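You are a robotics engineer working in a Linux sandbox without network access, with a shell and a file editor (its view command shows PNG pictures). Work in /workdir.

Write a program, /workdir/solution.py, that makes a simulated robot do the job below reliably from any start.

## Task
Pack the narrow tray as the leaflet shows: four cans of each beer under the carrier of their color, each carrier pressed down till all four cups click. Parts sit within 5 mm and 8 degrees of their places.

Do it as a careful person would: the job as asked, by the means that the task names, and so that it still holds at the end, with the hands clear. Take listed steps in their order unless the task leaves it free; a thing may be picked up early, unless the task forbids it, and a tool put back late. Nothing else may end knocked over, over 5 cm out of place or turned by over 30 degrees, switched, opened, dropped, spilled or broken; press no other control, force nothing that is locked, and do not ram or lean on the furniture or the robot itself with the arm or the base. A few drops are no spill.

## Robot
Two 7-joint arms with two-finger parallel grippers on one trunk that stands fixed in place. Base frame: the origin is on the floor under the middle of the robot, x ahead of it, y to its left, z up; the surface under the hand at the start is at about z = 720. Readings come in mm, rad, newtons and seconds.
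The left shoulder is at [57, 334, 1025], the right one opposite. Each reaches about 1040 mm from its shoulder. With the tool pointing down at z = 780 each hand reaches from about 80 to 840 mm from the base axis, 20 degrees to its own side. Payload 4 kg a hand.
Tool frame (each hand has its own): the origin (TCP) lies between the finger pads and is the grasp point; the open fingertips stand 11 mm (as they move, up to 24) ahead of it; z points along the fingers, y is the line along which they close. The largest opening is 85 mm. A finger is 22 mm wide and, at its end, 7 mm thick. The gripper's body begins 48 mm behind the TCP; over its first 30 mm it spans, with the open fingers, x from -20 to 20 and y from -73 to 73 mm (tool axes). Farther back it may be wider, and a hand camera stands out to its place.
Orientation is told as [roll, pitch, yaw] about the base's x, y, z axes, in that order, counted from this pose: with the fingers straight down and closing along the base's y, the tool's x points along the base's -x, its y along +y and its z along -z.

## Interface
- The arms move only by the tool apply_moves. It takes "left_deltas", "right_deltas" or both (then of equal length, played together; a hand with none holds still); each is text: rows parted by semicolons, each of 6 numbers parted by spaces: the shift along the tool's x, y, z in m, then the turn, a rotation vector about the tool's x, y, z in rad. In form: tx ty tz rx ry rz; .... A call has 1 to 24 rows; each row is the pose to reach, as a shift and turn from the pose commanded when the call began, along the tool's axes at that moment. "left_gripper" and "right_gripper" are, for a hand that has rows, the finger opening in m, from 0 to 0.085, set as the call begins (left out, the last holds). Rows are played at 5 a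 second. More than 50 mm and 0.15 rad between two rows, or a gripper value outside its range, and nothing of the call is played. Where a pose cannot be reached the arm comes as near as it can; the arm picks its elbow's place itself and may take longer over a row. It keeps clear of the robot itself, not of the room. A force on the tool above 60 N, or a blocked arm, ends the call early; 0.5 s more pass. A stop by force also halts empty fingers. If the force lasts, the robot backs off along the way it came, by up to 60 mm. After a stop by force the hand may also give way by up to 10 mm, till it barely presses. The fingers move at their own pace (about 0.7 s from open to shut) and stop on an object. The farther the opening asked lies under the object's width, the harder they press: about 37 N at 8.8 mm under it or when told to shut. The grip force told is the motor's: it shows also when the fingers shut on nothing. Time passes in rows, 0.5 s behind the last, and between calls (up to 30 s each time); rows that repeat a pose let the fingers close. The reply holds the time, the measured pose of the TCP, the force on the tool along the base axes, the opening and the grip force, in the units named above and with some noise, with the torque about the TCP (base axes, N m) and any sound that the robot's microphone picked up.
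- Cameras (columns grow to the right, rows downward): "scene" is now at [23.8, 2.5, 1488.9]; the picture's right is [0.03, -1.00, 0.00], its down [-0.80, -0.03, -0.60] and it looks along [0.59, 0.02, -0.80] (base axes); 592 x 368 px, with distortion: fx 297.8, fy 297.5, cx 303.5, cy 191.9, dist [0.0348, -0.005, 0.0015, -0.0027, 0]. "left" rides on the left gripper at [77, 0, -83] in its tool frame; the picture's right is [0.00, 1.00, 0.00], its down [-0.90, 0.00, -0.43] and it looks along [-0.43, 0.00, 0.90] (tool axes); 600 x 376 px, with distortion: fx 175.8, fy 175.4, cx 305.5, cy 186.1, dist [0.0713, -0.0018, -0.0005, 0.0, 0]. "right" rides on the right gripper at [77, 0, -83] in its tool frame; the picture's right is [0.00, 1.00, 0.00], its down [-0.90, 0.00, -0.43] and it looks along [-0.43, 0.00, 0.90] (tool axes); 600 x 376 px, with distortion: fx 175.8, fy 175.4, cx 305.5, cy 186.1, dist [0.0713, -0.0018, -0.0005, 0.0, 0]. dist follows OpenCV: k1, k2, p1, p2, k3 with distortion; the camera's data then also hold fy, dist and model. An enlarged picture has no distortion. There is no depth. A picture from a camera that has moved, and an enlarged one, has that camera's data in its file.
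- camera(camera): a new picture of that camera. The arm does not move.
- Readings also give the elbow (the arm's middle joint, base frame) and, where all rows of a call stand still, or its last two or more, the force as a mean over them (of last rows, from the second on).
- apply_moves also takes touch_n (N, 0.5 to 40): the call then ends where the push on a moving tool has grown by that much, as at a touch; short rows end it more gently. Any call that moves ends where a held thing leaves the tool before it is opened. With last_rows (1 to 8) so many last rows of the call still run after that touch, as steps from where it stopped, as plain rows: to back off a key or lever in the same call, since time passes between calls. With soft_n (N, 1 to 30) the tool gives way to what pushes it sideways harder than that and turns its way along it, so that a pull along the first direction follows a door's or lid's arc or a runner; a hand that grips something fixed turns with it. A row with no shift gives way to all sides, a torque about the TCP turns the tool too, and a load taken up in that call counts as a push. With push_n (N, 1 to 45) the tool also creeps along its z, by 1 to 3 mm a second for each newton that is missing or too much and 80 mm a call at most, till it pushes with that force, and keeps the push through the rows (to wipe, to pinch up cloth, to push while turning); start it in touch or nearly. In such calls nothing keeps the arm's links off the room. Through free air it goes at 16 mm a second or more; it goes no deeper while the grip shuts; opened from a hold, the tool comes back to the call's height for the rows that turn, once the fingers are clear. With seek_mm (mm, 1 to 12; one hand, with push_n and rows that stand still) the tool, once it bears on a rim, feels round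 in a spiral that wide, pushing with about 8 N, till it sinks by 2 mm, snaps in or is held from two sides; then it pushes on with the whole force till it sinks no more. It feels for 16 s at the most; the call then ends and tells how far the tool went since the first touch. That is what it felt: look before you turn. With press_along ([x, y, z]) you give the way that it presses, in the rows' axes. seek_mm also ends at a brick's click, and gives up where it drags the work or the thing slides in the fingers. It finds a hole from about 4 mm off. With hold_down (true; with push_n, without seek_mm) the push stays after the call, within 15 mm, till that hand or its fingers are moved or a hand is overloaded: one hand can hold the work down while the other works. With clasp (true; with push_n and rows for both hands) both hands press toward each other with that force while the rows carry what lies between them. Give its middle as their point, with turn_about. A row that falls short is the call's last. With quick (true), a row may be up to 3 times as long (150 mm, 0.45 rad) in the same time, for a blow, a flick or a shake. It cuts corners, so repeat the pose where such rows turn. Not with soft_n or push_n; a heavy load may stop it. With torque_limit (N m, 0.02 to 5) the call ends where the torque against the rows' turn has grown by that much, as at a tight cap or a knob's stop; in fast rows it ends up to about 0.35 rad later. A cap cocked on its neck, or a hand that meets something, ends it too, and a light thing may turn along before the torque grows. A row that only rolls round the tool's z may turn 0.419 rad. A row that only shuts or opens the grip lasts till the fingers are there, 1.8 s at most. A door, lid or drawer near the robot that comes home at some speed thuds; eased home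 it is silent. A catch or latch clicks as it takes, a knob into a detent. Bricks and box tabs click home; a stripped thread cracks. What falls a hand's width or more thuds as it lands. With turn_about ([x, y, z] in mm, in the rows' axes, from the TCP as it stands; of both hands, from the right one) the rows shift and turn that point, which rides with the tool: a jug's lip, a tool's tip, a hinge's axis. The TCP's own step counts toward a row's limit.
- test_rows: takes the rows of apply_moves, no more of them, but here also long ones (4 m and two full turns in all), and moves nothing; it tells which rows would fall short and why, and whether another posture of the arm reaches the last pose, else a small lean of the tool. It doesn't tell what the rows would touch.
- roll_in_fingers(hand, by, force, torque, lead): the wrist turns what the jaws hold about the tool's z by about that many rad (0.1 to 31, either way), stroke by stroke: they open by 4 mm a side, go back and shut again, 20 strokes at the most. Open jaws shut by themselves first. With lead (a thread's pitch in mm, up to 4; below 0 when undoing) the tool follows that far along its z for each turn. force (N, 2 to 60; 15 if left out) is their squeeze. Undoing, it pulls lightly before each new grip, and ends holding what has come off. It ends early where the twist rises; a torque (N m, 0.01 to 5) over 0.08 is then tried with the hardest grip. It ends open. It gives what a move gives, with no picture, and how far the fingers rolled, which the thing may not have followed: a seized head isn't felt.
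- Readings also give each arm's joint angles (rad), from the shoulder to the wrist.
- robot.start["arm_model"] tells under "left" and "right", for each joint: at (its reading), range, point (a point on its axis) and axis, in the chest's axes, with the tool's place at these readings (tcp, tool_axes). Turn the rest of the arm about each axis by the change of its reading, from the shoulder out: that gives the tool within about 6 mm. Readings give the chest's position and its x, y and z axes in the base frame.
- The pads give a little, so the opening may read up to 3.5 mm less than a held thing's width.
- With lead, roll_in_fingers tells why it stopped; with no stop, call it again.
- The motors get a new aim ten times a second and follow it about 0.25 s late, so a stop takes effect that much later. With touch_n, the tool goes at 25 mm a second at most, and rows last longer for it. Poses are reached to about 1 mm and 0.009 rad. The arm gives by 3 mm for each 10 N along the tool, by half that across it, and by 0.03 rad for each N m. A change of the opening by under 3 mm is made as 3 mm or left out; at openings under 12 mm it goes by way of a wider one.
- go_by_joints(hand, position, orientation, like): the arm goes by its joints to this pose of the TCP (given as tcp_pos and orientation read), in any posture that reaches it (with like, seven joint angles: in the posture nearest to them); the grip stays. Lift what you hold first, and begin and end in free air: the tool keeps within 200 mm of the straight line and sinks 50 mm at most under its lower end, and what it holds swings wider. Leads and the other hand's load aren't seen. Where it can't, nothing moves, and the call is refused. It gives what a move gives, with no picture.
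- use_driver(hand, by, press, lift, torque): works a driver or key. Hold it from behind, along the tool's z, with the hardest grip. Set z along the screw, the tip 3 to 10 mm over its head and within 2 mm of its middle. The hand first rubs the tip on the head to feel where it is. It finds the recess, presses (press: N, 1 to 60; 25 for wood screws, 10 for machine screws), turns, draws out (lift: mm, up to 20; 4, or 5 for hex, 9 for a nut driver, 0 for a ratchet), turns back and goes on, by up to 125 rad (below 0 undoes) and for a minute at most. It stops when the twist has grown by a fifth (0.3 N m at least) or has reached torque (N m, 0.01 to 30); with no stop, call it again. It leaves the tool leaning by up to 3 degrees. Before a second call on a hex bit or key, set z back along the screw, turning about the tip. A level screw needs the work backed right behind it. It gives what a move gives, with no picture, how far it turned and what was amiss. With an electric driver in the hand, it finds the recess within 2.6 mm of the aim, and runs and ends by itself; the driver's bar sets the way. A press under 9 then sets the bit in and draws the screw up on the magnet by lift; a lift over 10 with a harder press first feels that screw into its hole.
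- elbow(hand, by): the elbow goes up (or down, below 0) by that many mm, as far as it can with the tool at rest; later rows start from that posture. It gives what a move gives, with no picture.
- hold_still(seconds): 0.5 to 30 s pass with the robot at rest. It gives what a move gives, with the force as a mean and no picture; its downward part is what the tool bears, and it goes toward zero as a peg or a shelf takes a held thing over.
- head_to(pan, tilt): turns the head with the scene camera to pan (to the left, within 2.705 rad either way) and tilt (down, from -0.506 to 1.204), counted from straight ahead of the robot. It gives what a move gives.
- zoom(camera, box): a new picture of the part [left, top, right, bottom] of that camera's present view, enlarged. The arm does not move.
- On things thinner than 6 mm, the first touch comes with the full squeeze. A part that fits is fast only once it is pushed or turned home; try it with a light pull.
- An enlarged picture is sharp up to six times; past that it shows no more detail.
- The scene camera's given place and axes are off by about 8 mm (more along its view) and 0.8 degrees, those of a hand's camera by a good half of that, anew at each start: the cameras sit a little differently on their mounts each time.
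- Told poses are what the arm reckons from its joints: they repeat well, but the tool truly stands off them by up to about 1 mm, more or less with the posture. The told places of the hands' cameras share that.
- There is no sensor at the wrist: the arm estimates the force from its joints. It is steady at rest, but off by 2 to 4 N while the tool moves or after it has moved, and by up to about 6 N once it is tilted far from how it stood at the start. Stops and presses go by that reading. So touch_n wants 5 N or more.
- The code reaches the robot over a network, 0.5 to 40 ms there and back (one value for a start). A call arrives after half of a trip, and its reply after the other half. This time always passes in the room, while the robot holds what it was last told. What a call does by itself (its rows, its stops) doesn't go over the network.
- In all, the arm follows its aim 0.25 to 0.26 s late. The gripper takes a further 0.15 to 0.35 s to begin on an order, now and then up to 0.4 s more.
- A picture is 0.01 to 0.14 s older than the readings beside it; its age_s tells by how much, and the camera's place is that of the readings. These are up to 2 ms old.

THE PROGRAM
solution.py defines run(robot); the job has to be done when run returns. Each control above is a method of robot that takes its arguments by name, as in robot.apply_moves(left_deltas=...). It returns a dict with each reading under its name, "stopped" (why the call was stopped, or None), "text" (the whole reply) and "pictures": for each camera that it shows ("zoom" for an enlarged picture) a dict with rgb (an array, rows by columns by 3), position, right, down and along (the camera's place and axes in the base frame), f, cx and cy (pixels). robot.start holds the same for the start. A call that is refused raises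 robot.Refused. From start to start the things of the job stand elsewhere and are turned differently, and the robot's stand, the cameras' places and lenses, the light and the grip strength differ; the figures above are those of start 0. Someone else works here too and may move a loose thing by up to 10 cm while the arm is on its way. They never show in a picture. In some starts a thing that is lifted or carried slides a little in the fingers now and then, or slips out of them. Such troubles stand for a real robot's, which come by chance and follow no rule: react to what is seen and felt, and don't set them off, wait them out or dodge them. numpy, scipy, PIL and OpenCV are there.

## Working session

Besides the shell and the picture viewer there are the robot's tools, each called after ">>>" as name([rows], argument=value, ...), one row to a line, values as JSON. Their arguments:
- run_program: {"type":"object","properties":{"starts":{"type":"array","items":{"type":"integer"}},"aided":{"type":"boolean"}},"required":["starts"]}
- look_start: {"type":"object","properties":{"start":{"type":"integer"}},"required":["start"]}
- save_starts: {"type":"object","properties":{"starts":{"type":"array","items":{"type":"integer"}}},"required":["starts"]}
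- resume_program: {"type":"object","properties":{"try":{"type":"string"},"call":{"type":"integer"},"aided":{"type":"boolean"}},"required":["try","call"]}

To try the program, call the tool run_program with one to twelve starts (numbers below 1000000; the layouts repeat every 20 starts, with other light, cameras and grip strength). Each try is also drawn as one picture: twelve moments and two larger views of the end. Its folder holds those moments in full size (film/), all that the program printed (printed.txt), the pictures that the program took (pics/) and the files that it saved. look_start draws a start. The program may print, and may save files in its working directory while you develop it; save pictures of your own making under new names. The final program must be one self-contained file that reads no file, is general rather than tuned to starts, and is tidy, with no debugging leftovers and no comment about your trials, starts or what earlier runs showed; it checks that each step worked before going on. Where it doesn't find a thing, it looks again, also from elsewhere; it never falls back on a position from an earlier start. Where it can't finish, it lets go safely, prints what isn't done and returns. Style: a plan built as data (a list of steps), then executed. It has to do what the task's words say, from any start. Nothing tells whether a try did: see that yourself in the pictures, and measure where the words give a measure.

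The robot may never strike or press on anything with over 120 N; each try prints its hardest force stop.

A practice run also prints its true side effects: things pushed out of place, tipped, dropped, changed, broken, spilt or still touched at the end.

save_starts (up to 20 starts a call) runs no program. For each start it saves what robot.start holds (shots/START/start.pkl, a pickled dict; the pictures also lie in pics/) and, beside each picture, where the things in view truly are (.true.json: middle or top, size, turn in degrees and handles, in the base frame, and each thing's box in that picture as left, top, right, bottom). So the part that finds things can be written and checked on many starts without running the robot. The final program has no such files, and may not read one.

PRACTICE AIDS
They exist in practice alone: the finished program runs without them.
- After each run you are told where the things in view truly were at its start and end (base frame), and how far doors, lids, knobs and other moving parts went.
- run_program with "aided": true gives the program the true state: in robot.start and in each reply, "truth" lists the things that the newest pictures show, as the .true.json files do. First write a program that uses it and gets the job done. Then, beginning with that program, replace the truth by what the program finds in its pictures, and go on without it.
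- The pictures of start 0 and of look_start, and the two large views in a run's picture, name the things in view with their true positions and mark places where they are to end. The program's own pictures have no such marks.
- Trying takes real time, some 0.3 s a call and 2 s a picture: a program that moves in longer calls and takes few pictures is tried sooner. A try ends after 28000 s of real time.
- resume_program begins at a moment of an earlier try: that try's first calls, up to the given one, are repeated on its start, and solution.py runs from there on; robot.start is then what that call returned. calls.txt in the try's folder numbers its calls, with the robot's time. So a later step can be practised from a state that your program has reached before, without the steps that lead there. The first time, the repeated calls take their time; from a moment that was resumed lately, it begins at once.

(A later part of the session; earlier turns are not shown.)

```bash
cd /workdir/dev && for f in p4_b_leaflet.py p4_carrier.py p4_fallen.py p5_hand.py; do echo "#### $f"; cat -n $f | sed 's/^ *//' ; done
```

```text
#### p4_b_leaflet.py
1	
2	
3	# ---------------------------------------------------------------- the leaflet
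4	
5	LEAFLET_HALF_WIDTH, LEAFLET_DEPTH = 210.0, 195.0
6	LEAFLET_SLOPE = np.array([160.0, 0.0, 256.0])      # from the middle of its front edge to that of its top
7	
8	
9	def on_leaflet(share, aside):
10	    return np.multiply.outer(share, LEAFLET_SLOPE) + np.multiply.outer(aside, [0, 1, 0])
11	
12	
13	def leaflet_outline(eye):
14	    corners = on_leaflet([0, 0, 1, 1], np.array([-1, 1, 1, -1]) * LEAFLET_HALF_WIDTH)
15	    for a, b in zip(corners, np.roll(corners, -1, 0)):
16	        yield np.linspace(a, b, 42)[1:-1], np.tile(b - a, (40, 1)), np.zeros(40)
17	
18	
19	def leaflet_gaps(leaflet, points):
20	    """How far points lie outside the wedge that holds the leaflet."""
21	    own = leaflet.to_own(points)
22	    before = own @ np.cross(LEAFLET_SLOPE, [0, 1, 0]) / norm(LEAFLET_SLOPE)
23	    return np.maximum(before, (np.abs(own) - [LEAFLET_DEPTH, LEAFLET_HALF_WIDTH, LEAFLET_SLOPE[2]]).max(-1))
24	
25	
26	def find_leaflet(view, tray, lids):
27	    """The leaflet that stands behind the tray, centred on the middle of its front edge."""
28	    fits = []
29	    for aside, yaw in itertools.product((-130, 0, 130), (-0.16, 0.0, 0.16)):
30	        leaflet = level_solid(tray.centre + (160, aside, 3 - TRAY_HEIGHT), yaw)
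31	        for search, blur in ((80, 6.0), (10, 3.0)):
32	            edges = solid_edges(view, leaflet, leaflet_outline, lids)
33	            edges.design = edges.design[:, [0, 1, 5]] / (1, 1, 4)
34	            edges.visible &= (tray.outside(view.at_height(edges.points, tray.centre[2]), TRAY_INSIDE) > 10) \
35	                | (edges.points[:, 2] > tray.centre[2])
36	            trials = trial_grid((search, 0.7 * blur), (search, 0.7 * blur), (min(search, 18), 0.7 * blur))
37	            change, found = match_edges(view, edges, trials, blur, 0.02)
38	            leaflet = leaflet.nudged(lifted(change, 0.0), change[2] / 200 * UP)
39	        fits.append(replace(leaflet, share=found.mean()))
40	    return max(fits, key=lambda fit: fit.share)
41	
42	
43	def beer_patches(leaflet):
44	    """Points on the three carriers, from left to right, in the leaflet's picture of the pack from above."""
45	    shares, asides = trial_grid((0.05, 0.0125), (15, 2.5)).T
46	    return np.array([leaflet.to_base(on_leaflet(0.22 + shares, middle + asides)) for middle in (-82, -127, -172)])
47	
48	
49	def read_beers(view, leaflet, lids):
50	    """The beers from left to right as the leaflet shows them; none if its colours aren't plain."""
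51	    patches = [patch[view.sees(patch, lids)] for patch in beer_patches(leaflet)]
52	    if leaflet.share < 0.4 or min(map(len, patches)) < 20:
53	        return []
54	    warmths = np.array([warmth(view.colours(patch).mean(0)) for patch in patches])
55	    debug("warmths", warmths)
56	    plain = np.diff(np.sort(warmths)).min() > 0.3
57	    return [BEERS[rank] for rank in np.argsort(np.argsort(warmths))] if plain else []
#### p4_carrier.py
1	
2	
3	# ---------------------------------------------------------------- carriers
4	
5	def carrier_outline(eye):
6	    """The outline of the four cups, the bore of the grip ring and, from close by, the shaded side of
7	    the disc on each cup. A carrier's centre lies in the plane of its cups' tops."""
8	    ways = lifted(unit(np.linspace(0, 2 * math.pi, 72, endpoint=False)), 0.0)
9	    for corner in lifted(CORNERS, 0.0):
10	        normals = ways[ways @ corner / norm(corner) > -0.35]
11	        slope = ((eye - corner - normals * CUP_RADIUS) * normals).sum(1, keepdims=True) / max(eye[2], 1.0)
12	        skirt = SKIRT_RADIUS + SKIRT_DEPTH * slope > CUP_RADIUS + CUP_SHOULDER * slope
13	        outmost = np.where(skirt, normals * SKIRT_RADIUS - SKIRT_DEPTH * UP, normals * CUP_RADIUS - CUP_SHOULDER * UP)
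14	        yield corner + outmost, np.cross(UP, normals), np.zeros(len(normals))
15	        facing = ways[(ways @ (eye - corner) > 0.3 * eye[2]) & (norm(eye) < 300)]
16	        yield corner + facing * DISC_RADIUS, np.cross(UP, facing), np.ones(len(facing))
17	    yield ways * RING_BORE + RING_HEIGHT * UP, np.cross(UP, ways), 1.0 * (ways @ eye < 0)
18	
19	
20	def fit_carrier(view, guess, lids, search):
21	    """The carrier near `guess`, or None."""
22	    carrier = fit_solid(view, guess, carrier_outline, lids, search)
23	    if carrier.share < 0.58 or carrier.lean > 0.9:
24	        return None
25	    tops = carrier.to_base(lifted(CORNERS[:, None] * np.array([[0.8], [1.0], [1.3]]), 0.0))
26	    names = [colour_name(np.median(view.colours(cup), 0), 0.31) for cup in tops if view.sees(cup, lids).sum() > 1]
27	    carrier.colour = max(BEERS, key=names.count)
28	    return carrier if names.count(carrier.colour) > 0.7 * len(names) else None
29	
30	
31	def find_carriers(view, low, high, z, lids, leans=(0.0,)):
32	    """All carriers that the view shows within a box of the table, with their cups near height z and
33	    leaning by about one of the angles."""
34	    step = 1.5
35	    grid = level_grid(low, high, step, z)
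36	    valid = view.sees(grid.reshape(-1, 3), lids).reshape(grid.shape[:2]).astype(np.float32)
37	    votes = circle_votes(view.colours(grid), valid, step, (27.0, 32.0))
38	    votes = ndimage.gaussian_filter(ndimage.maximum_filter(votes, 3), 1.0)
39	    middle, padded = lifted((np.array(low) + high) / 2, z), np.pad(votes, 60)
40	    poses = [level_solid(middle, yaw).nudged(turn=lifted(lean * unit(way), 0.0))
41	             for lean in leans for way in np.arange(8 if lean else 1) * math.pi / 4
42	             for yaw in np.radians(np.arange(-45, 45, 4.5))]
43	    best, which = np.zeros(votes.shape), np.zeros(votes.shape, int)
44	    for index, pose in enumerate(poses):
45	        cells = np.rint((view.at_height(pose.to_base(lifted(CORNERS, 0.0)), z) - middle)[:, :2] / step).astype(int) + 60
46	        score = np.mean([padded[i:i + votes.shape[0], j:j + votes.shape[1]] for i, j in cells], 0)
47	        best, which = np.maximum(best, score), np.where(score > best, index, which)
48	    fits = [fit_carrier(view, replace(poses[which[at]], centre=grid[at]), lids, 6.0) for at in peaks(best, 21, 0.13, 10)]
49	    return [carrier for carrier in fits if carrier]
#### p4_fallen.py
1	
2	
3	# ---------------------------------------------------------------- fallen cans
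4	
5	CAN_PROFILE = np.array([[24.5, 0], [31.6, 6.8], [CAN_RADIUS, 9.5], [CAN_RADIUS, 140.7], [26, 153.6],
6	                        [27, CAN_HEIGHT]]) - [0, CAN_HEIGHT / 2]
7	CAN_HULL = np.concatenate([lifted(r * unit(np.arange(16) * math.pi / 8), h) for r, h in CAN_PROFILE])
8	
9	
10	def can_outline(eye):
11	    """A can's contour, and the circles at its two ends and at those of its printed sleeve."""
12	    facing, arcs = bearing(eye), [math.pi * (eye[2] < CAN_PROFILE[0, 1])]
13	    for (r, h), (next_r, next_h) in zip(CAN_PROFILE, CAN_PROFILE[1:]):
14	        cosine = (r + (eye[2] - h) * (next_r - r) / (next_h - h)) / max(norm(eye[:2]), 1e-6)
15	        arcs.append(math.acos(np.clip(cosine, -1, 1)))
16	        for way in unit(facing + np.array([-1, 1]) * arcs[-1])[:2 * (abs(cosine) < 1)]:
17	            ends = lifted(way * [[r], [next_r]], np.array([h, next_h]))
18	            points = np.linspace(*ends, int(norm(ends[1] - ends[0]) / 2.5) + 2)[1:-1]
19	            yield points, np.tile(ends[1] - ends[0], (len(points), 1)), np.zeros(len(points))
20	    rim = math.pi if eye[2] > CAN_PROFILE[-1, 1] else min(arcs[5], arcs[4] + 0.2)
21	    for (r, h), arc in zip(CAN_PROFILE[[0, 1, 4, 5]], (max(arcs[:2]), max(arcs[1:3]), arcs[4], rim)):
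22	        ways = lifted(unit(facing + np.arange(-arc, arc, 2.5 / r)), 0.0)
23	        yield r * ways + h * UP, np.cross(UP, ways), np.zeros(len(ways))
24	
25	
26	def underside(can):
27	    return can.to_base(CAN_HULL)[:, 2].min()
28	
29	
30	def resting_can(point, yaw, rise):
31	    """A can whose lowest edge is level with the point, and whose axis rises toward `yaw` by an angle."""
32	    can = Solid(point, Rotation.from_euler("yz", [math.pi / 2 - rise, yaw]).as_matrix())
33	    return can.nudged((point[2] - underside(can)) * UP)
34	
35	
36	def unlike_table(colours, valid):
37	    """From -1 for the hue of the table and the tray to 1 for hues far from it; 0 where nothing is known."""
38	    hues = np.log(colours + 8) @ [[1, -1], [0, 2], [-1, -1]]
39	    return (np.clip((norm(hues - np.median(hues[valid], 0)) - 0.38) / 0.12, -1, 1) * valid).astype(np.float32)
40	
41	
42	def guess_fallen_cans(view, low, high, table, is_free):
43	    """Poses in which a can would cover a patch of unlike colour within a box of the table, the likeliest
44	    first. `is_free` tells which points the view shows with no known thing before or behind them."""
45	    step, reach = 4.0, 45
46	    grid = level_grid(low, high, step, table + CAN_RADIUS)
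47	    valid = is_free(view, grid.reshape(-1, 3)).reshape(grid.shape[:2])
48	    if valid.sum() < 500:
49	        return []
50	    unlike, middle = unlike_table(view.colours(grid), valid), grid[valid].mean(0)
51	    poses = [resting_can(lifted(middle, table), yaw, rise) for rise in (0.0, 0.3, 0.6, 0.95)
52	             for yaw in np.arange(0, 2 * math.pi if rise else math.pi, math.pi / 18)]
53	    best, which = np.zeros(valid.shape), np.zeros(valid.shape, int)
54	    for index, pose in enumerate(poses):
55	        cells = (view.at_height(pose.to_base(CAN_HULL), middle[2]) - middle)[:, 1::-1] / step + reach
56	        shape = cv2.fillConvexPoly(np.zeros((2 * reach + 1,) * 2, np.float32), cv2.convexHull(np.rint(cells).astype(int)), 1)
57	        inside = cv2.filter2D(unlike, -1, shape, borderType=cv2.BORDER_CONSTANT)
58	        beside = cv2.filter2D(unlike.clip(0), -1, cv2.dilate(shape, np.ones((7, 7))) - shape, borderType=cv2.BORDER_CONSTANT)
59	        score = (inside - beside) / 700 - 0.1 * abs(pose.axes[2, 2])
60	        best, which = np.maximum(best, score), np.where(score > best, index, which)
61	    return [replace(poses[which[at]].nudged(grid[at] - middle), share=best[at]) for at in peaks(best, 21, 0.1, 3)]
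62	
63	
64	def fit_fallen_can(view, guess, table, lids):
65	    """The can that lies or leans about as guessed, whichever end its lid is at; None if there is none."""
66	    def best(starts):
67	        fits = (fit_solid(view, start, can_outline, lids, 10.0) for start in starts)
68	        return max((fit for fit in fits if underside(fit) > table - 5), key=lambda fit: fit.share, default=None)
69	
70	    yaw, starts = bearing(guess.axes[:, 2]), []
71	    rests = (0, 0.0), (0, 0.3), (0, -0.3), (0, 0.6), (0, 0.95), (45, 0.0)
72	    for (height, rise), flip, aside in itertools.product(rests, (0, math.pi), (0, -11, 11)):
73	        start = resting_can(lifted(guess.centre, table + height), yaw + flip, rise)
74	        shifted = guess.centre + lifted(aside * unit(yaw + math.pi / 2), 0.0)
75	        starts.append(replace(start, centre=view.at_height(shifted, start.centre[2])))
76	    can = best(starts)
77	    can = can and best([can, replace(can, axes=can.axes * [1, -1, -1])])
78	    debug("  fallen fit", can and (can.centre, can.axes[:, 2], can.share))
79	    return can if can and can.share > 0.7 else None
#### p5_hand.py
1	
2	# ---------------------------------------------------------------- hands
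3	
4	TOOL_DOWN = np.diag([-1.0, 1.0, -1.0])
5	
6	
7	class Setback(Exception):
8	    """A step didn't go as planned; it is tried again from a fresh look."""
9	
10	
11	@dataclass
12	class Pose:
13	    """A pose of the TCP; `tilt` leans the hand toward its camera, about the closing line."""
14	    place: np.ndarray
15	    yaw: float
16	    tilt: float = 0.0
17	    roll: float = 0.0
18	
19	    @property
20	    def angles(self):
21	        return np.array([self.yaw, self.tilt, self.roll])
22	
23	    @property
24	    def axes(self):
25	        return Rotation.from_euler("xyz", [self.roll, -self.tilt, self.yaw]).as_matrix() @ TOOL_DOWN
26	
27	    def shifted(self, x=0.0, y=0.0, z=0.0):
28	        return replace(self, place=self.place + [x, y, z])
29	
30	    def at(self, z):
31	        return replace(self, place=lifted(self.place, z))
32	
33	
34	def fingertip(opening):
35	    """How far the fingertips stand ahead of the TCP."""
36	    return math.sqrt(57.15 ** 2 - (opening / 2 - 5.9) ** 2) - 33.0
37	
38	
39	def gripper_boxes(opening):
40	    """Pads, their backs, knuckles and links as (low corner, high corner) in the tool's axes."""
41	    tip, half = fingertip(opening), opening / 2
42	    finger = np.array([[[-11, half, tip - 38], [11, half + 7.5, tip]],
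43	                       [[-8, half + 7, tip - 38], [8, half + 14.5, tip - 6]],
44	                       [[-19.5, half + 1, tip - 50], [19.5, half + 16, tip - 37]],
45	                       [[-14, half + 14, tip - 100], [14, half + 34, tip - 43]],
46	                       [[-19.5, 0, -85], [19.5, half + 8, min(-48, tip - 50)]]])
47	    return np.concatenate([finger, np.sort(finger * [1, -1, 1], 1)])
48	
49	
50	def gripper_outline(opening):
51	    """Points on the lower edges of the fingers, the camera, the gripper's base and the wrist."""
52	    boxes = np.r_[gripper_boxes(opening), [[[67, -16, -115], [98, 16, -83]], [[-38, -38, -150], [38, 38, -85]],
53	                                           [[-44, -44, -215], [90, 44, -155]]]]
54	    shares = np.stack(np.meshgrid([0, 0.5, 1], [0, 0.5, 1], [0.5, 1]), -1).reshape(-1, 3)
55	    return (boxes[:, :1] + shares * (boxes[:, 1:] - boxes[:, :1])).reshape(-1, 3)
56	
57	
58	def zoom_box(view, points, least=100):
59	    """The part of the view that holds the points, as a box for an enlarged picture."""
60	    pixels = view.project(np.reshape(points, (-1, 3)))
61	    pixels = np.clip(pixels[pixels[:, 0] > -9e3] if (pixels[:, 0] > -9e3).any() else pixels, 0, view.size)
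62	    shape = view.size / view.size[0]
63	    half = min(max(least, *(np.ptp(pixels, axis=0) / shape)), view.size[0]) * shape / 2
64	    middle = np.clip((pixels.min(0) + pixels.max(0)) / 2, half, view.size - half)
65	    return [int(value) for value in (*(middle - half), *(middle + half))]
66	
67	
68	def around(points, reach):
69	    return np.reshape(points, (-1, 1, 3)) + lifted(unit(np.arange(8) * math.pi / 4) * reach, 0.0)
70	
71	
72	class Hand:
73	    def __init__(self, robot, name):
74	        self.robot, self.name, self.side = robot, name, 1 if name == "left" else -1
75	        self.reply, self.load, self.trail, self.clicks = robot.start, None, [], 0
76	        self.aim = self.measured_pose()
77	        joints = robot.start["arm_model"][name]
78	        shoulder, elbow, wrist = np.array(joints["point"])[[1, 3, 5]]
79	        self.shoulder = shoulder + robot.start["chest position"]
80	        self.span, self.length = norm(elbow - shoulder) + norm(wrist - elbow), norm(joints["tcp"] - wrist)
81	        self.mount, self.bias = np.zeros(6), np.zeros(2)
82	        self.lens = View(robot.start["pictures"][name])
83	        place, axes = self.measured()
84	        self.lens_on_tool = (self.lens.place - place) @ axes, axes.T @ self.lens.axes
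85	
86	    def reading(self, what):
87	        return np.array(self.reply[f"{self.name}_{what}"], float)
88	
89	    def own_yaw(self, yaw):
90	        """A yaw as this arm's wrist gets to it."""
91	        return wrapped(yaw - self.side * 1.4) + self.side * 1.4
92	
93	    def measured_pose(self):
94	        roll, pitch, yaw = self.reading("orientation")
95	        return Pose(self.reading("tcp_pos"), self.own_yaw(yaw), -pitch, roll)
96	
97	    def measured(self):
98	        here = self.measured_pose()
99	        return here.place, here.axes
100	
101	    def to_base(self, point):
102	        place, axes = self.measured()
103	        return place + axes @ point
104	
105	    def to_tool(self, point):
106	        place, axes = self.measured()
107	        return (point - place) @ axes
108	
109	    def heading(self, place):
110	        return bearing(place - self.shoulder)
111	
112	    def slack(self, pose):
113	        """How far, in mm, a pose lies within the arm's easy range."""
114	        stretch = norm(pose.place - self.length * pose.axes[:, 2] - self.shoulder)
115	        turn = self.side * (pose.yaw - self.heading(pose.place))
116	        return min(self.span - 12 - stretch, stretch - 262, 200 * (turn + 0.45), 200 * (2.7 - turn))
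117	
118	    def rows(self, poses, step, turn):
119	        rows = []
120	        for a, b in zip([self.aim, *poses], poses):
121	            count = max(1, math.ceil(max(norm(b.place - a.place) / step, norm(b.angles - a.angles) / turn)))
122	            rows += [Pose(a.place + (b.place - a.place) * k, *a.angles + (b.angles - a.angles) * k)
123	                     for k in np.arange(1, count + 1) / count]
124	        return rows
125	
126	    def deltas(self, rows):
127	        axes = self.aim.axes
128	        steps = [np.r_[(row.place - self.aim.place) @ axes / 1000, Rotation.from_matrix(axes.T @ row.axes).as_rotvec()]
129	                 for row in rows]
130	        return {f"{self.name}_deltas": "; ".join(" ".join(f"{value:.6f}" for value in step) for step in steps)}
131	
132	    def reaches(self, *poses):
133	        return "fall short" not in self.robot.test_rows(**self.deltas(self.rows(poses, 500, 1.2)))["text"]
134	
135	    def play(self, rows, opening=None, **options):
136	        """Plays the rows; gives the reason if they were stopped."""
137	        if opening is not None:
138	            options[f"{self.name}_gripper"] = opening / 1000
139	        self.reply = self.robot.apply_moves(**self.deltas(rows), **options)
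140	        self.clicks += str(self.reply.get("heard")).count("snap")
141	        debug_reply(self.reply)
142	        stopped, start, end, here = self.reply["stopped"], self.aim, rows[-1], self.measured_pose()
143	        self.aim = here if stopped else end
144	        if stopped and "lies on the row's line" in stopped:
145	            way = (end.place - start.place) / max(norm(end.place - start.place), 1e-6)
146	            self.aim = replace(end, place=start.place + way * ((here.place - start.place) @ way))
147	        return stopped
148	
149	    def miss(self):
150	        """How far the tool is from its aim, a turn counted by what it does 100 mm away."""
151	        here = self.measured_pose()
152	        return max(norm(self.aim.place - here.place), 100 * norm(self.aim.angles - here.angles))
153	
154	    def glide(self, rows, opening=None):
155	        for first in range(0, len(rows), 24):
156	            stopped = self.play(rows[first:first + 24], opening)
157	            if stopped:
158	                raise Setback(f"the {self.name} hand was stopped: {stopped}")
159	
160	    def move(self, *poses, opening=None, step=40.0):
161	        """Moves through free air, and reckons on from where the tool then stands."""
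162	        for way in (poses, poses[-1:], poses[-1:]):
163	            self.glide(self.rows(way, step, 0.13) + [poses[-1]], opening)
164	            if self.miss() < 3.5:
165	                self.aim = replace(self.aim, place=self.reading("tcp_pos"))
166	                return
167	            debug("short", self.reading("tcp_pos") - poses[-1].place, self.miss(), self.measured_pose().angles - self.aim.angles, self.reading("joint angles"))
168	            self.glide([self.aim] * 3)
169	            self.aim = self.measured_pose()
170	        raise Setback(f"the {self.name} hand fell short of its aim")
171	
172	    def swing_to(self, pose, joints):
173	        """Goes to a pose by the joints, in the posture nearest to the given one."""
174	        self.reply = self.robot.go_by_joints(hand=self.name, position=pose.place.tolist(),
175	                                             orientation=[0.0, -pose.tilt, pose.yaw], like=joints)
176	        self.aim = pose
177	        if self.reply["stopped"] or norm(self.reading("tcp_pos") - pose.place) > 5:
178	            self.aim = self.measured_pose()
179	            raise Setback(f"the {self.name} arm didn't get to its rest")
180	
181	    def feel(self, pose, force, step=10.0):
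182	        """Moves slowly toward a pose; tells whether something was touched on the way."""
183	        rows = self.rows([pose], step, 0.1)
184	        for first in range(0, len(rows), 24):
185	            stopped = self.play(rows[first:first + 24], touch_n=force)
186	            if stopped and "as much as was asked" not in stopped:
187	                raise Setback(f"the {self.name} hand was stopped: {stopped}")
188	            if stopped:
189	                return True
190	        return False
191	
192	    def grip(self, opening):
193	        self.play([self.aim] * 5, opening)
194	
195	    def take(self, load, opening, width):
196	        """Closes the fingers on a thing of known width; the trail that it is carried along begins here."""
197	        self.load, self.trail = load, [self.aim]
198	        self.grip(opening)
199	        if not self.holds(width):
200	            raise Setback(f"the {self.name} fingers didn't close on what they were to take")
201	
202	    def holds(self, width):
203	        return abs(self.reading("grip_width") - width) < 3.5
204	
205	    def carry(self, poses, step):
206	        """Lifts the load straight up to the height of the poses and takes it along them."""
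207	        self.trail += [self.aim.at(poses[0].place[2])] * 2 + poses
208	        self.move(*self.trail[1:], step=step)
209	
210	    def put_back(self):
211	        """Takes the load back along its trail and lets it down where it was taken."""
212	        home, *way = self.trail
213	        if way and norm((self.aim.place - home.place)[:2]) > 3:
214	            last = np.argmin([norm((pose.place - self.aim.place)[:2]) for pose in way])
215	            self.move(self.aim.at(way[last].place[2]), *way[last::-1], step=26.0)
216	        self.feel(home.shifted(z=-3), 6.0)
217	
218	    def centre(self, point, xy, within=0.35):
219	        """Brings a point that rides with the tool over a place on the table."""
220	        for _ in range(3):
221	            miss = xy[:2] - self.to_base(point)[:2]
222	            if norm(miss) < within:
223	                break
224	            self.move(self.aim.shifted(*miss), step=10.0)
225	
226	    def lens_at(self, place, axes):
227	        """The hand's camera as it stands when the tool has this place and these axes."""
228	        self.lens.told_place, self.lens.told_axes = place + axes @ self.lens_on_tool[0], axes @ self.lens_on_tool[1]
229	        self.lens.remount(self.mount)
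230	        return self.lens
231	
232	    def look(self, points):
233	        """A picture from the hand's camera, enlarged to the points."""
234	        place, axes = self.measured()
235	        box = zoom_box(self.lens_at(place, axes), points)
236	        view = View(self.robot.zoom(camera=self.name, box=box)["pictures"]["zoom"], self.mount)
237	        view.gripper = place, axes, gripper_boxes(float(self.reading("grip_width")))
238	        return view
239	
```

```bash
cd /workdir/dev && for f in p6_cell.py p7_routes.py; do echo "#### $f"; cat -n $f | sed 's/^ *//' ; done
```

```text
#### p6_cell.py
1	
2	# ---------------------------------------------------------------- the workplace
3	
4	NOMINAL_TABLE = 720.0
5	TABLE_LOW, TABLE_HIGH = np.array([170.0, -700.0]), np.array([920.0, 700.0])
6	TRAY_LOW, TRAY_HIGH = np.array([340.0, -260.0]), np.array([760.0, 260.0])
7	TABLE_SIZE, TABLE_FROM_RACK = np.array([345.0, 600.0]), np.array([230.0, 0.0, 0.0])
8	EASY_JOINTS = [-1.3, 0.48, -1.4, 1.5, 0.47, 1.58, 2.65]
9	
10	
11	def adjust_cameras(sightings, mounts, z):
12	    """Finds the cameras' mounts and the lids' height for which all sightings of a lid agree."""
13	    places, owners = [], []
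14	    for _, _, lid in sightings:
15	        gaps = [norm(lid.centre[:2] - place) for place in places]
16	        if min(gaps, default=1e9) > 40:
17	            places.append(lid.centre[:2])
18	        owners.append(int(np.argmin([norm(lid.centre[:2] - place) for place in places])))
19	    names = list(mounts)
20	    cameras = np.array([names.index(name) for name, _, _ in sightings])
21	    told_places = np.array([view.told_place for _, view, _ in sightings])
22	    told_axes = np.array([view.told_axes for _, view, _ in sightings])
23	    rays = np.array([(lid.centre - view.place) @ view.axes for _, view, lid in sightings])
24	    leeway = np.r_[np.tile([8.0] * 3 + [0.015] * 3, 3), 10.0] / 0.3
25	    expected = np.r_[np.zeros(18), NOMINAL_TABLE + CAN_HEIGHT]
26	
27	    def misses(values):
28	        own = values[:18].reshape(3, 6)[cameras]
29	        origins = told_places + np.einsum("nij,nj->ni", told_axes, own[:, :3])
30	        ways = np.einsum("nij,nj->ni", told_axes, Rotation.from_rotvec(own[:, 3:]).apply(rays))
31	        hits = origins + ways * ((values[18] - origins[:, 2]) / ways[:, 2])[:, None]
32	        return np.r_[(hits[:, :2] - values[19:].reshape(-1, 2)[owners]).ravel(), (values[:19] - expected) / leeway]
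33	
34	    values = np.r_[np.concatenate([mounts[name] for name in names]), z, np.ravel(places)]
35	    for loss, scale in (("soft_l1", 1.0), ("cauchy", 0.5)):
36	        values = least_squares(misses, values, loss=loss, f_scale=scale, x_scale="jac").x
37	    errors = norm(misses(values)[:-19].reshape(-1, 2))
38	    agreeing = {name: int((errors[cameras == i] < 1.0).sum()) for i, name in enumerate(names)}
39	    debug("adjust", len(errors), agreeing, "median", np.median(errors), "max", errors.max(), "z", values[18], values[:18].reshape(3, 6) * ([1] * 3 + [57.3] * 3))
40	    return dict(zip(names, values[:18].reshape(3, 6))), values[18], agreeing
41	
42	
43	class Workplace:
44	    """The hands, the head camera and what was last seen of the cans and the tray."""
45	
46	    def __init__(self, robot):
47	        self.robot = robot
48	        self.hands = [Hand(robot, "left"), Hand(robot, "right")]
49	        self.table, self.head_mount, self.head = NOMINAL_TABLE, np.zeros(6), None
50	        self.cans, self.carriers, self.beers = [], [], []
51	        self.tray, self.rack, self.leaflet = None, None, None
52	        self.calibrated, self.surveyed = False, False
53	
54	    @property
55	    def lid_level(self):
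56	        return self.table + CAN_HEIGHT
57	
58	    def lids(self, without=None):
59	        return [can.centre for can in self.cans if can is not without]
60	
61	    def in_tray(self, point):
62	        return self.tray is not None and bool(np.all(np.abs(self.tray.to_own(point)) < TRAY_INSIDE))
63	
64	    def slot(self, column, row):
65	        """Where a packed can's lid belongs; columns count from the left, rows from the back."""
66	        return lifted(self.tray.to_base(np.array([0.5 - row, 2.5 - column]) * PITCH), self.lid_level + TRAY_FLOOR)
67	
68	    def seated(self, column, row):
69	        """The can that stands rightly in a slot, or None. While a slot beside it is still to be
70	        filled, it has to stand the more exactly."""
71	        beside = np.array([self.slot(column, 1 - row), self.slot(min(column + 1, 5), row)])
72	        tolerance = 5.0 if np.all(can_gaps(beside, self.lids()) < -50) else 3.0
73	        return next((can for can in self.cans if can.colour == self.beers[column // 2]
74	                     and norm(can.centre - self.slot(column, row)) < tolerance), None)
75	
76	    def packed(self, without=None):
77	        """The cans that stand rightly in the tray."""
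78	        cans = [self.seated(*slot) for slot in np.ndindex(6, 2)] if self.beers else []
79	        return [can for can in cans if can and can is not without]
80	
81	    def clicks(self, group):
82	        """How many cups of a group's carrier were heard to click; the carriers go on from left to right."""
83	        return max(0, sum(hand.clicks for hand in self.hands) - 4 * group)
84	
85	    def in_tray_axes(self, cans):
86	        return [self.tray.to_own(can.centre) for can in cans]
87	
88	    def bounds(self, *points):
89	        """The part of the table that lies well within its edges, widened to take in the points."""
90	        middle = self.rack.centre + TABLE_FROM_RACK
91	        corners = np.array([middle[:2] - TABLE_SIZE + 65, middle[:2] + TABLE_SIZE - 65, *(point[:2] for point in points)])
92	        return corners.min(0), corners.max(0)
93	
94	    def gaps(self, points, lids):
95	        """How far points lie from the leaflet and from the standing cans under these lids."""
96	        offsets = points[..., None, :] - np.reshape(lids, (-1, 3))
97	        radii = np.interp(offsets[..., 2], [-14, -4], [CAN_RADIUS, 27.5])
98	        from_cans = np.maximum(norm(offsets[..., :2]) - radii, offsets[..., 2]).min(-1, initial=100)
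99	        return np.minimum(from_cans, leaflet_gaps(self.leaflet, points)) if self.leaflet else from_cans
100	
101	    def low_gaps(self, points):
102	        """How far points lie from the tray's walls and from the rack with its carriers."""
103	        heights = points[..., 2] - self.table
104	        from_walls = np.maximum(-self.tray.outside(points, TRAY_INSIDE), self.tray.outside(points, TRAY_INSIDE + TRAY_WALLS))
105	        from_rack = np.maximum(self.rack.outside(points, RACK_SIZE), heights - RACK_CUP_HEIGHT - RING_HEIGHT)
106	        return np.minimum(np.maximum(from_walls, heights - TRAY_HEIGHT), from_rack)
107	
108	    def leaflet_gaps(self, spots):
109	        """The gap that a can at each of the spots would have to the leaflet."""
110	        return leaflet_gaps(self.leaflet, lifted(spots, self.leaflet.centre[2])) - CAN_RADIUS
111	
112	    def shows_bare(self, view, points):
113	        """Which points a view shows over the table, with no can, leaflet or carrier before or behind them."""
114	        ground = view.at_height(points, self.table)
115	        bare = view.sees(points) & (self.rack.outside(ground - TABLE_FROM_RACK, TABLE_SIZE) < 0)
116	        for height in np.arange(0, LEAFLET_SLOPE[2], 16.0):
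117	            bare[bare] = self.gaps(view.at_height(points[bare], self.table + height), self.lids()) > 8
118	        for carrier in self.carriers:
119	            bare &= norm(view.at_height(points, carrier.centre[2]) - carrier.centre) > 80
120	        return bare
121	
122	    def rest_pose(self, hand):
123	        return Pose(np.array([400.0, hand.side * 500.0, self.table + 380]), hand.side * 0.2)
124	
125	    def is_parked(self, hand):
126	        return norm(hand.aim.place - self.rest_pose(hand).place) < 5
127	
128	    def park(self, hand):
129	        """Brings an arm out of the head camera's way, in a posture with room to turn the wrist."""
130	        rest = self.rest_pose(hand)
131	        if not self.is_parked(hand):
132	            if hand.aim.place[2] < self.lid_level + 55:
133	                hand.move(hand.aim.at(self.lid_level + 70), step=25.0)
134	            if hand.reaches(rest):
135	                hand.move(rest, step=48.0)
136	            elif hand.aim.place[2] < self.lid_level + 130:
137	                hand.move(hand.aim.at(self.lid_level + 140))
138	        if not self.is_parked(hand) or np.abs(hand.reading("joint angles") - EASY_JOINTS).max() > 0.8:
139	            debug("swing", hand.name, hand.aim.place, hand.reading("joint angles"))
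140	            hand.swing_to(rest, EASY_JOINTS)
141	
142	    def above(self, pose):
143	        """The pose from which a hand comes down to this one, clear of all standing cans."""
144	        return pose.at(max(pose.place[2], self.lid_level + 70))
145	
146	    def make_ready(self):
147	        for hand in self.hands:
148	            hand.move(hand.aim.at(self.rest_pose(hand).place[2]), opening=WIDE_OPEN)
149	            self.park(hand)
150	        self.robot.head_to(pan=0.0, tilt=0.96)
151	        self.head = View(self.robot.camera(camera="scene")["pictures"]["scene"])
152	
153	    def overlook(self, points):
154	        """An enlarged picture of these points from the head camera."""
155	        self.head.remount(self.head_mount)
156	        return View(self.robot.zoom(camera="scene", box=zoom_box(self.head, points))["pictures"]["zoom"], self.head_mount)
157	
158	    def lookout(self, hand, middle, height):
159	        """The pose in which a hand's camera, so high above the table, has the freest view of a place."""
160	        (offset, lens_axes), nearby, options = hand.lens_on_tool, around(middle, 50)[0], []
161	        for tilt, turn in itertools.product((-0.45, -0.2, 0.0, 0.25, 0.5), (0.2, 1.3, 2.3)):
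162	            pose = Pose(middle, hand.heading(middle) + hand.side * turn, tilt)
163	            sight = pose.axes @ lens_axes[:, 2]
164	            pose.place = middle + sight * (self.table + height - middle[2]) / sight[2] - pose.axes @ offset
165	            free = hand.lens_at(pose.place, pose.axes).sees(nearby, self.lids()).mean()
166	            roomy = self.gaps(pose.place + gripper_outline(WIDE_OPEN) @ pose.axes.T, self.lids()).min() > 25
167	            if roomy and hand.slack(pose) > 5 and hand.side * pose.place[1] > -120:
168	                options.append((0.3 * tilt + 0.03 * turn - free, pose))
169	        return next((pose for _, pose in sorted(options, key=lambda option: option[0]) if hand.reaches(pose)), None)
170	
171	    def hand_views(self, points, height=430.0):
172	        """Pictures of these points from each hand that gets to look at them, the nearer hand first."""
173	        middle = np.reshape(points, (-1, 3)).mean(0)
174	        for hand in sorted(self.hands, key=lambda hand: -hand.side * middle[1]):
175	            pose = self.lookout(hand, middle, height)
176	            if pose:
177	                hand.move(self.above(pose), pose, step=48.0)
178	                view = hand.look(points)
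179	                self.park(hand)
180	                yield view
181	
182	    def views(self, points):
183	        """Pictures of these points: from the head and, as long as more are asked for, from the hands."""
184	        yield self.overlook(points)
185	        yield from self.hand_views(points)
186	
187	    def sweep(self, z):
188	        """Enlarged pictures that cover the whole table, each with its box."""
189	        size = (TABLE_HIGH - TABLE_LOW) / (2, 3)
190	        for cell in np.ndindex(2, 3):
191	            low, high = TABLE_LOW + size * cell - 35, TABLE_LOW + size * cell + size + 35
192	            yield self.overlook(level_grid(low, high + 1, 20.0, z)), low, high
193	
194	    def note_lids(self, found, view, low, high):
195	        """Adds the view's lids to those found; a lid in the tray stands higher by the tray's floor."""
196	        for lid in find_lids(view, low, high, self.lid_level):
197	            if self.in_tray(lid.centre):
198	                lid.centre = view.at_height(lid.centre, self.lid_level + TRAY_FLOOR)
199	            if all(norm(lid.centre - other.centre) > 40 for other in found):
200	                found.append(lid)
201	
202	    def calibration_poses(self, hand, middle):
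203	        offset, lens_axes = hand.lens_on_tool
204	        for turn, tilt, distance in ((-0.45, 0, 240), (0.2, 0.45, 260), (0.8, 0, 300), (1.4, -0.4, 240),
205	                                     (1.6, 0.4, 260), (2.0, 0, 220), (2.55, 0, 280)):
206	            pose = Pose(middle, hand.heading(middle) + hand.side * turn, tilt)
207	            pose.place = middle - pose.axes @ (offset + distance * lens_axes[:, 2])
208	            if hand.slack(pose) > 0:
209	                yield pose
210	
211	    def calibrate(self):
212	        """Looks at the standing cans from many sides to learn how each camera truly sits."""
213	        self.make_ready()
214	        self.cans = []
215	        for view, low, high in self.sweep(self.lid_level):
216	            self.note_lids(self.cans, view, low, high)
217	        views = []
218	        for hand in self.hands:
219	            own = np.array([lid for lid in self.lids() if hand.side * (lid[1] - np.mean(self.lids(), 0)[1]) > 0])
220	            if len(own) < 3:
221	                raise Setback(f"too few cans are seen on the {hand.name}")
222	            middle = own.mean(0)
223	            nearest = own[np.argsort(norm(own - middle))[:5]]
224	            views.append(("scene", self.overlook(around(own, 50))))
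225	            for pose in self.calibration_poses(hand, middle):
226	                if hand.reaches(pose):
227	                    hand.move(pose)
228	                    debug('cal pose', pose.place, pose.yaw, pose.tilt, hand.reading('joint angles'))
229	                    views.append((hand.name, hand.look(around(nearest, 40))))
230	            self.park(hand)
231	        mounts, z = {name: np.zeros(6) for name in ("left", "right", "scene")}, self.lid_level
232	        low, high = np.min(self.lids(), 0)[:2] - 70, np.max(self.lids(), 0)[:2] + 70
233	        for _ in range(2):
234	            sightings = [(name, view, lid) for name, view in views for lid in find_lids(view, low, high, z, 0.85)]
235	            mounts, z, agreeing = adjust_cameras(sightings, mounts, z)
236	            for name, view in views:
237	                view.remount(mounts[name])
238	        if min(agreeing.values()) < 7:
239	            raise Setback("the cameras' views of the cans don't agree")
240	        self.table, self.head_mount = z - CAN_HEIGHT, mounts["scene"]
241	        for hand in self.hands:
242	            hand.mount = mounts[hand.name]
243	        self.calibrated = True
244	        debug("CAL", (self.table, self.head_mount.tolist(), [h.mount.tolist() for h in self.hands]))
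245	
246	    def tray_outline(self):
247	        corners = self.tray.to_base(np.sign(CORNERS) * (TRAY_INSIDE + 20))
248	        return np.r_[lifted(corners, self.tray.centre[2] - 15), lifted(corners, self.lid_level + 10)]
249	
250	    def search_tray(self, view, low, high, packed=()):
251	        """Finds the tray within a box of the table: by the packed cans, or by its rim while they are few."""
252	        lids = [lid.centre for lid in find_lids(view, low - 280, high + 280, self.lid_level + TRAY_FLOOR)]
253	        if len(packed) > 2 and len(lids) > 2:
254	            self.tray = follow_cans(self.tray, packed, lids)
255	        else:
256	            self.tray = find_tray(view, low, high, self.table + TRAY_HEIGHT, lids)
257	
258	    def tray_views(self, packed):
259	        """Pictures of the tray, each with the packed cans that help to fit it: first of where it lay,
260	        then of where a search finds it, at last from the hands."""
261	        area = level_grid(TRAY_LOW - (80, 200), TRAY_HIGH + (80, 200), 20.0, self.table + TRAY_HEIGHT)
262	        if self.tray:
263	            yield self.overlook(self.tray_outline()), packed
264	        for helping in (packed, []):
265	            self.search_tray(self.overlook(area), TRAY_LOW, TRAY_HIGH, helping)
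266	            view = self.overlook(self.tray_outline())
267	            self.search_tray(view, self.tray.centre[:2] - 40, self.tray.centre[:2] + 40, helping)
268	            yield view, helping
269	        for view in self.hand_views(area):
270	            self.search_tray(view, TRAY_LOW, TRAY_HIGH)
271	            yield view, []
272	
273	    def survey_tray(self):
274	        """Finds the tray anew; gives the cans seen in it."""
275	        known = self.tray
276	        for view, helping in self.tray_views(self.in_tray_axes(self.packed())):
277	            outline, found = self.tray_outline(), []
278	            self.note_lids(found, view, outline.min(0)[:2] - 60, outline.max(0)[:2] + 60)
279	            lids = [can.centre for can in found]
280	            shown = [own for own in helping if can_gaps(self.tray.to_base(own), lids) < 9 - 2 * CAN_RADIUS]
281	            tray, share = fit_tray(view, self.tray, lids, shown if len(shown) > len(helping) / 3 else helping, 8.0)
282	            debug("survey tray", tray.centre, math.degrees(tray.yaw), share)
283	            shift = norm(tray.centre - known.centre) + abs(tray.yaw - known.yaw) * TRAY_INSIDE[1] if known else np.inf
284	            if share > (0.45 if shift < 1.0 else 0.62):
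285	                self.tray = known if shift < 1.0 and helping else tray
286	                debug("  packed", " ".join("%s%s" % (c.colour[0], (lambda o: o - (np.floor(o / PITCH) + 0.5) * PITCH)(self.tray.to_own(c.centre)).round(1)) for c in sorted(found, key=lambda c: -c.centre[1]) if self.in_tray(c.centre)))
287	                return [can for can in found if self.in_tray(can.centre)]
288	        self.tray = known
289	        raise Setback("the tray isn't seen")
290	
291	    def side_views(self):
292	        """A picture from a hand of each side of the table."""
293	        for side in (1, -1):
294	            yield from itertools.islice(self.hand_views(around(self.tray.centre + (0, 330 * side, 0), 500)), 1)
295	
296	    def can_views(self):
297	        """Pictures with their boxes: of where loose cans stood, of the whole table, then from the hands."""
298	        for side in (1, -1):
299	            loose = [lid for lid in self.lids() if not self.in_tray(lid) and side * self.tray.to_own(lid)[1] > 0]
300	            if loose:
301	                points = around(loose, 60).reshape(-1, 3)
302	                yield self.overlook(points), points.min(0)[:2], points.max(0)[:2]
303	        yield from self.sweep(self.lid_level)
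304	        for view in self.side_views():
305	            yield view, view.place[:2] - 350, view.place[:2] + 350
306	
307	    def survey_cans(self):
308	        found, views = self.survey_tray(), self.can_views()
309	        while len(found) < 12 and (sighting := next(views, None)):
310	            self.note_lids(found, *sighting)
311	        self.cans = found
312	        debug("survey cans", len(found), " ".join("%s%s" % (c.colour[0], c.centre[:2].round()) for c in found if not self.in_tray(c.centre)))
313	
314	    def survey_full_tray(self):
315	        """Follows the full tray, whose rim is mostly hidden, by the bare lids and the pressed cups."""
316	        outline, z = around(self.tray_outline(), 40).reshape(-1, 3), self.lid_level + TRAY_FLOOR
317	        tops = [lid.centre for lid in find_lids(self.overlook(outline), outline.min(0) - 60, outline.max(0) + 60, z)]
318	        covered = []
319	        for carrier in self.carriers:
320	            if self.clicks(self.beers.index(carrier.colour)):
321	                tops += list(self.head.at_height(carrier.to_base(lifted(CORNERS, 0.0)), z + CUP_OVER_LID - CLICK_TRAVEL))
322	            elif carrier.centre[2] > z:
323	                covered.append(carrier.colour)
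324	        if len(tops) < 3:
325	            raise Setback("the packed cans aren't seen")
326	        owns, tops = np.array(self.in_tray_axes(self.cans)), lifted(tops, z)
327	        telling = [own for own, can in zip(owns, self.cans) if can.colour not in covered]
328	        for tray in (self.tray, follow_cans(self.tray, telling, tops)):
329	            gaps = norm(tray.to_base(owns)[:, None] - tops[:, :2])
330	            shown, nearest = gaps.min(1) < 6, tops[gaps.argmin(1)]
331	            if shown.sum() > max(2, 0.9 * len(tops)):
332	                self.tray = fitted_frame(owns[shown], nearest[shown], tray.centre[2])
333	                for can, own, top, seen in zip(self.cans, owns, nearest, shown):
334	                    can.centre = top if seen else lifted(self.tray.to_base(own), z)
335	                debug("survey full", self.tray.centre, math.degrees(self.tray.yaw), shown.sum(), " ".join("%s%s" % (c.colour[0], (lambda o: o - (np.floor(o / PITCH) + 0.5) * PITCH)(self.tray.to_own(c.centre)).round(1)) for c in sorted(self.cans, key=lambda c: -c.centre[1])))
336	                return
337	        raise Setback("the packed cans don't stand as they did")
338	
339	    def note_carriers(self, found, sightings):
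340	        """Adds the carriers in pictures with their boxes to those found, level ones first."""
341	        for leans, sighting in itertools.product(((0.0,), (0.15, 0.3), (0.45, 0.6)), sightings):
342	            if sum(carrier.share > 0.72 for carrier in found.values()) < 3:
343	                for carrier in find_carriers(*sighting, self.lids(), leans):
344	                    found[carrier.colour] = max(carrier, found.get(carrier.colour, carrier), key=lambda fit: fit.share)
345	
346	    def survey_carriers(self):
347	        """Finds the carriers in front of the tray and on top of the cans, if need be from the hands."""
348	        found, middle = {}, self.tray.centre[:2]
349	        boxes = [(middle - (350, 400), middle + (-20, 400), self.table + RACK_CUP_HEIGHT)]
350	        if self.rack:
351	            boxes += [(middle - (180, 310), middle + (180, 310), self.lid_level + TRAY_FLOOR + CUP_OVER_LID)]
352	        self.note_carriers(found, [(self.overlook(level_grid(low, high, 20.0, z)), low, high, z) for low, high, z in boxes])
353	        views = self.hand_views(around(self.tray.centre - (110, 0, 0), 350))
354	        while len(found) < 3 and (view := next(views, None)):
355	            self.note_carriers(found, [(view, middle - (350, 450), middle + (180, 450), z) for *_, z in boxes])
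356	        self.carriers = list(found.values())
357	        debug("survey carriers", " ".join("%s%s yaw %.1f lean %.1f %.2f" % (c.colour[0], c.centre.round(1), math.degrees(c.yaw), math.degrees(c.lean), c.share) for c in self.carriers))
358	        if not self.rack:
359	            if len(self.carriers) < 2:
360	                raise Setback("the carriers aren't seen")
361	            centres = [self.head.at_height(carrier.centre, self.table + RACK_CUP_HEIGHT) for carrier in self.carriers]
362	            self.rack = Frame(np.mean(centres, 0), 0.0)
363	
364	    def read_leaflet(self):
365	        """Finds the leaflet, and reads from it in which order the beers are to stand."""
366	        for view in self.views(self.tray.centre + list(itertools.product((50, 450), (-400, 400), (-60, 220)))):
367	            self.leaflet = find_leaflet(view, self.tray, self.lids())
368	            self.beers = read_beers(view, self.leaflet, self.lids())
369	            debug("LEAFLET", self.leaflet.centre, math.degrees(self.leaflet.yaw), self.leaflet.share, self.beers)
370	            if self.beers:
371	                return
372	        raise Setback("the leaflet can't be read")
373	
374	    def survey(self):
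375	        """With the hands out of the way, finds the things on the table anew."""
376	        for hand in self.hands:
377	            self.park(hand)
378	        if len(self.packed()) == 12:
379	            self.survey_carriers()
380	            self.survey_full_tray()
381	        else:
382	            self.survey_cans()
383	            if not self.rack or len(self.packed()) == 12:
384	                self.survey_carriers()
385	        self.surveyed = True
#### p7_routes.py
1	
2	# ---------------------------------------------------------------- routes
3	
4	LOW_RISE, HIGH_RISE = TRAY_HEIGHT + 14, CAN_HEIGHT + 24
5	CELL, LEAST_GAP, EASY_GAP = 5.0, 8.0, 28.0
6	
7	
8	def can_gaps(points, lids):
9	    """The gap that a can at each of the points would have to the nearest standing can."""
10	    if not len(lids):
11	        return np.full(points.shape[:-1], 100.0)
12	    return norm(points[..., None, :2] - np.asarray(lids)[:, :2]).min(-1) - 2 * CAN_RADIUS
13	
14	
15	def distances(path):
16	    return np.r_[0, np.cumsum(norm(np.diff(path, axis=0)))]
17	
18	
19	def along(path, lengths):
20	    return np.stack([np.interp(lengths, distances(path), axis) for axis in path.T], -1)
21	
22	
23	class Routes:
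24	    """The ways from one place to all others for a can that is carried low, between the standing
25	    cans and mostly over level ground, so that it lands on its foot if it slips."""
26	
27	    def __init__(self, place, start, others):
28	        self.start, self.others = start[:2], others
29	        low, high = place.bounds(start)
30	        self.low = self.start - np.ceil((self.start - low) / CELL) * CELL
31	        self.cells = level_grid(self.low, high + CELL, CELL, 0.0)[..., :2]
32	        gaps = np.minimum(can_gaps(self.cells, others), place.leaflet_gaps(self.cells))
33	        tolls = 1 + 3 * (place.low_gaps(lifted(self.cells, place.table)) < CAN_RADIUS - 2)
34	        tolls = tolls + 8 * np.clip(1 - gaps / EASY_GAP, 0, 1) ** 2 + 40 * np.clip(1 - gaps / LEAST_GAP, 0, 2)
35	        tolls[gaps < -5] = np.inf
36	        index, links = np.arange(tolls.size).reshape(tolls.shape), []
37	        for i, j in ((0, 1), (1, 0), (1, 1), (1, -1), (1, 2), (1, -2), (2, 1), (2, -1)):
38	            here = index[:len(index) - i, max(-j, 0):index.shape[1] - max(j, 0)].ravel()
39	            there = here + i * index.shape[1] + j
40	            links.append(np.c_[(tolls.flat[here] + tolls.flat[there]) / 2 * math.hypot(i, j) * CELL, here, there])
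41	        links = np.concatenate(links)
42	        weights, here, there = links[np.isfinite(links[:, 0])].T
43	        graph = sparse.csr_matrix((weights, (here.astype(int), there.astype(int))), (tolls.size,) * 2)
44	        self.costs, self.sources = dijkstra(graph, False, self.index(start), True)
45	
46	    def index(self, point):
47	        cell = np.rint((point[:2] - self.low) / CELL).astype(int)
48	        return np.ravel_multi_index(cell, self.cells.shape[:2], mode="clip")
49	
50	    def cost(self, goal):
51	        return self.costs[self.index(goal)]
52	
53	    def path(self, goal):
54	        """The way to a goal as points in the plane, or None if there is no room for one."""
55	        trail = [self.index(goal)]
56	        if not np.isfinite(self.costs[trail[0]]):
57	            return None
58	        while self.sources[trail[-1]] >= 0:
59	            trail.append(self.sources[trail[-1]])
60	        path = self.cells.reshape(-1, 2)[trail[::-1]]
61	        lengths = np.arange(0, distances(path)[-1] + 1, 3.0)
62	        path = ndimage.gaussian_filter1d(along(path, lengths), 2, axis=0, mode="nearest")
63	        path = path[(norm(path - self.start) > 20) & (norm(path - goal[:2]) > 20)]
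64	        if can_gaps(path, self.others).min(initial=100) < LEAST_GAP:
65	            return None
66	        return np.r_[[self.start], path, [goal[:2]]]
```

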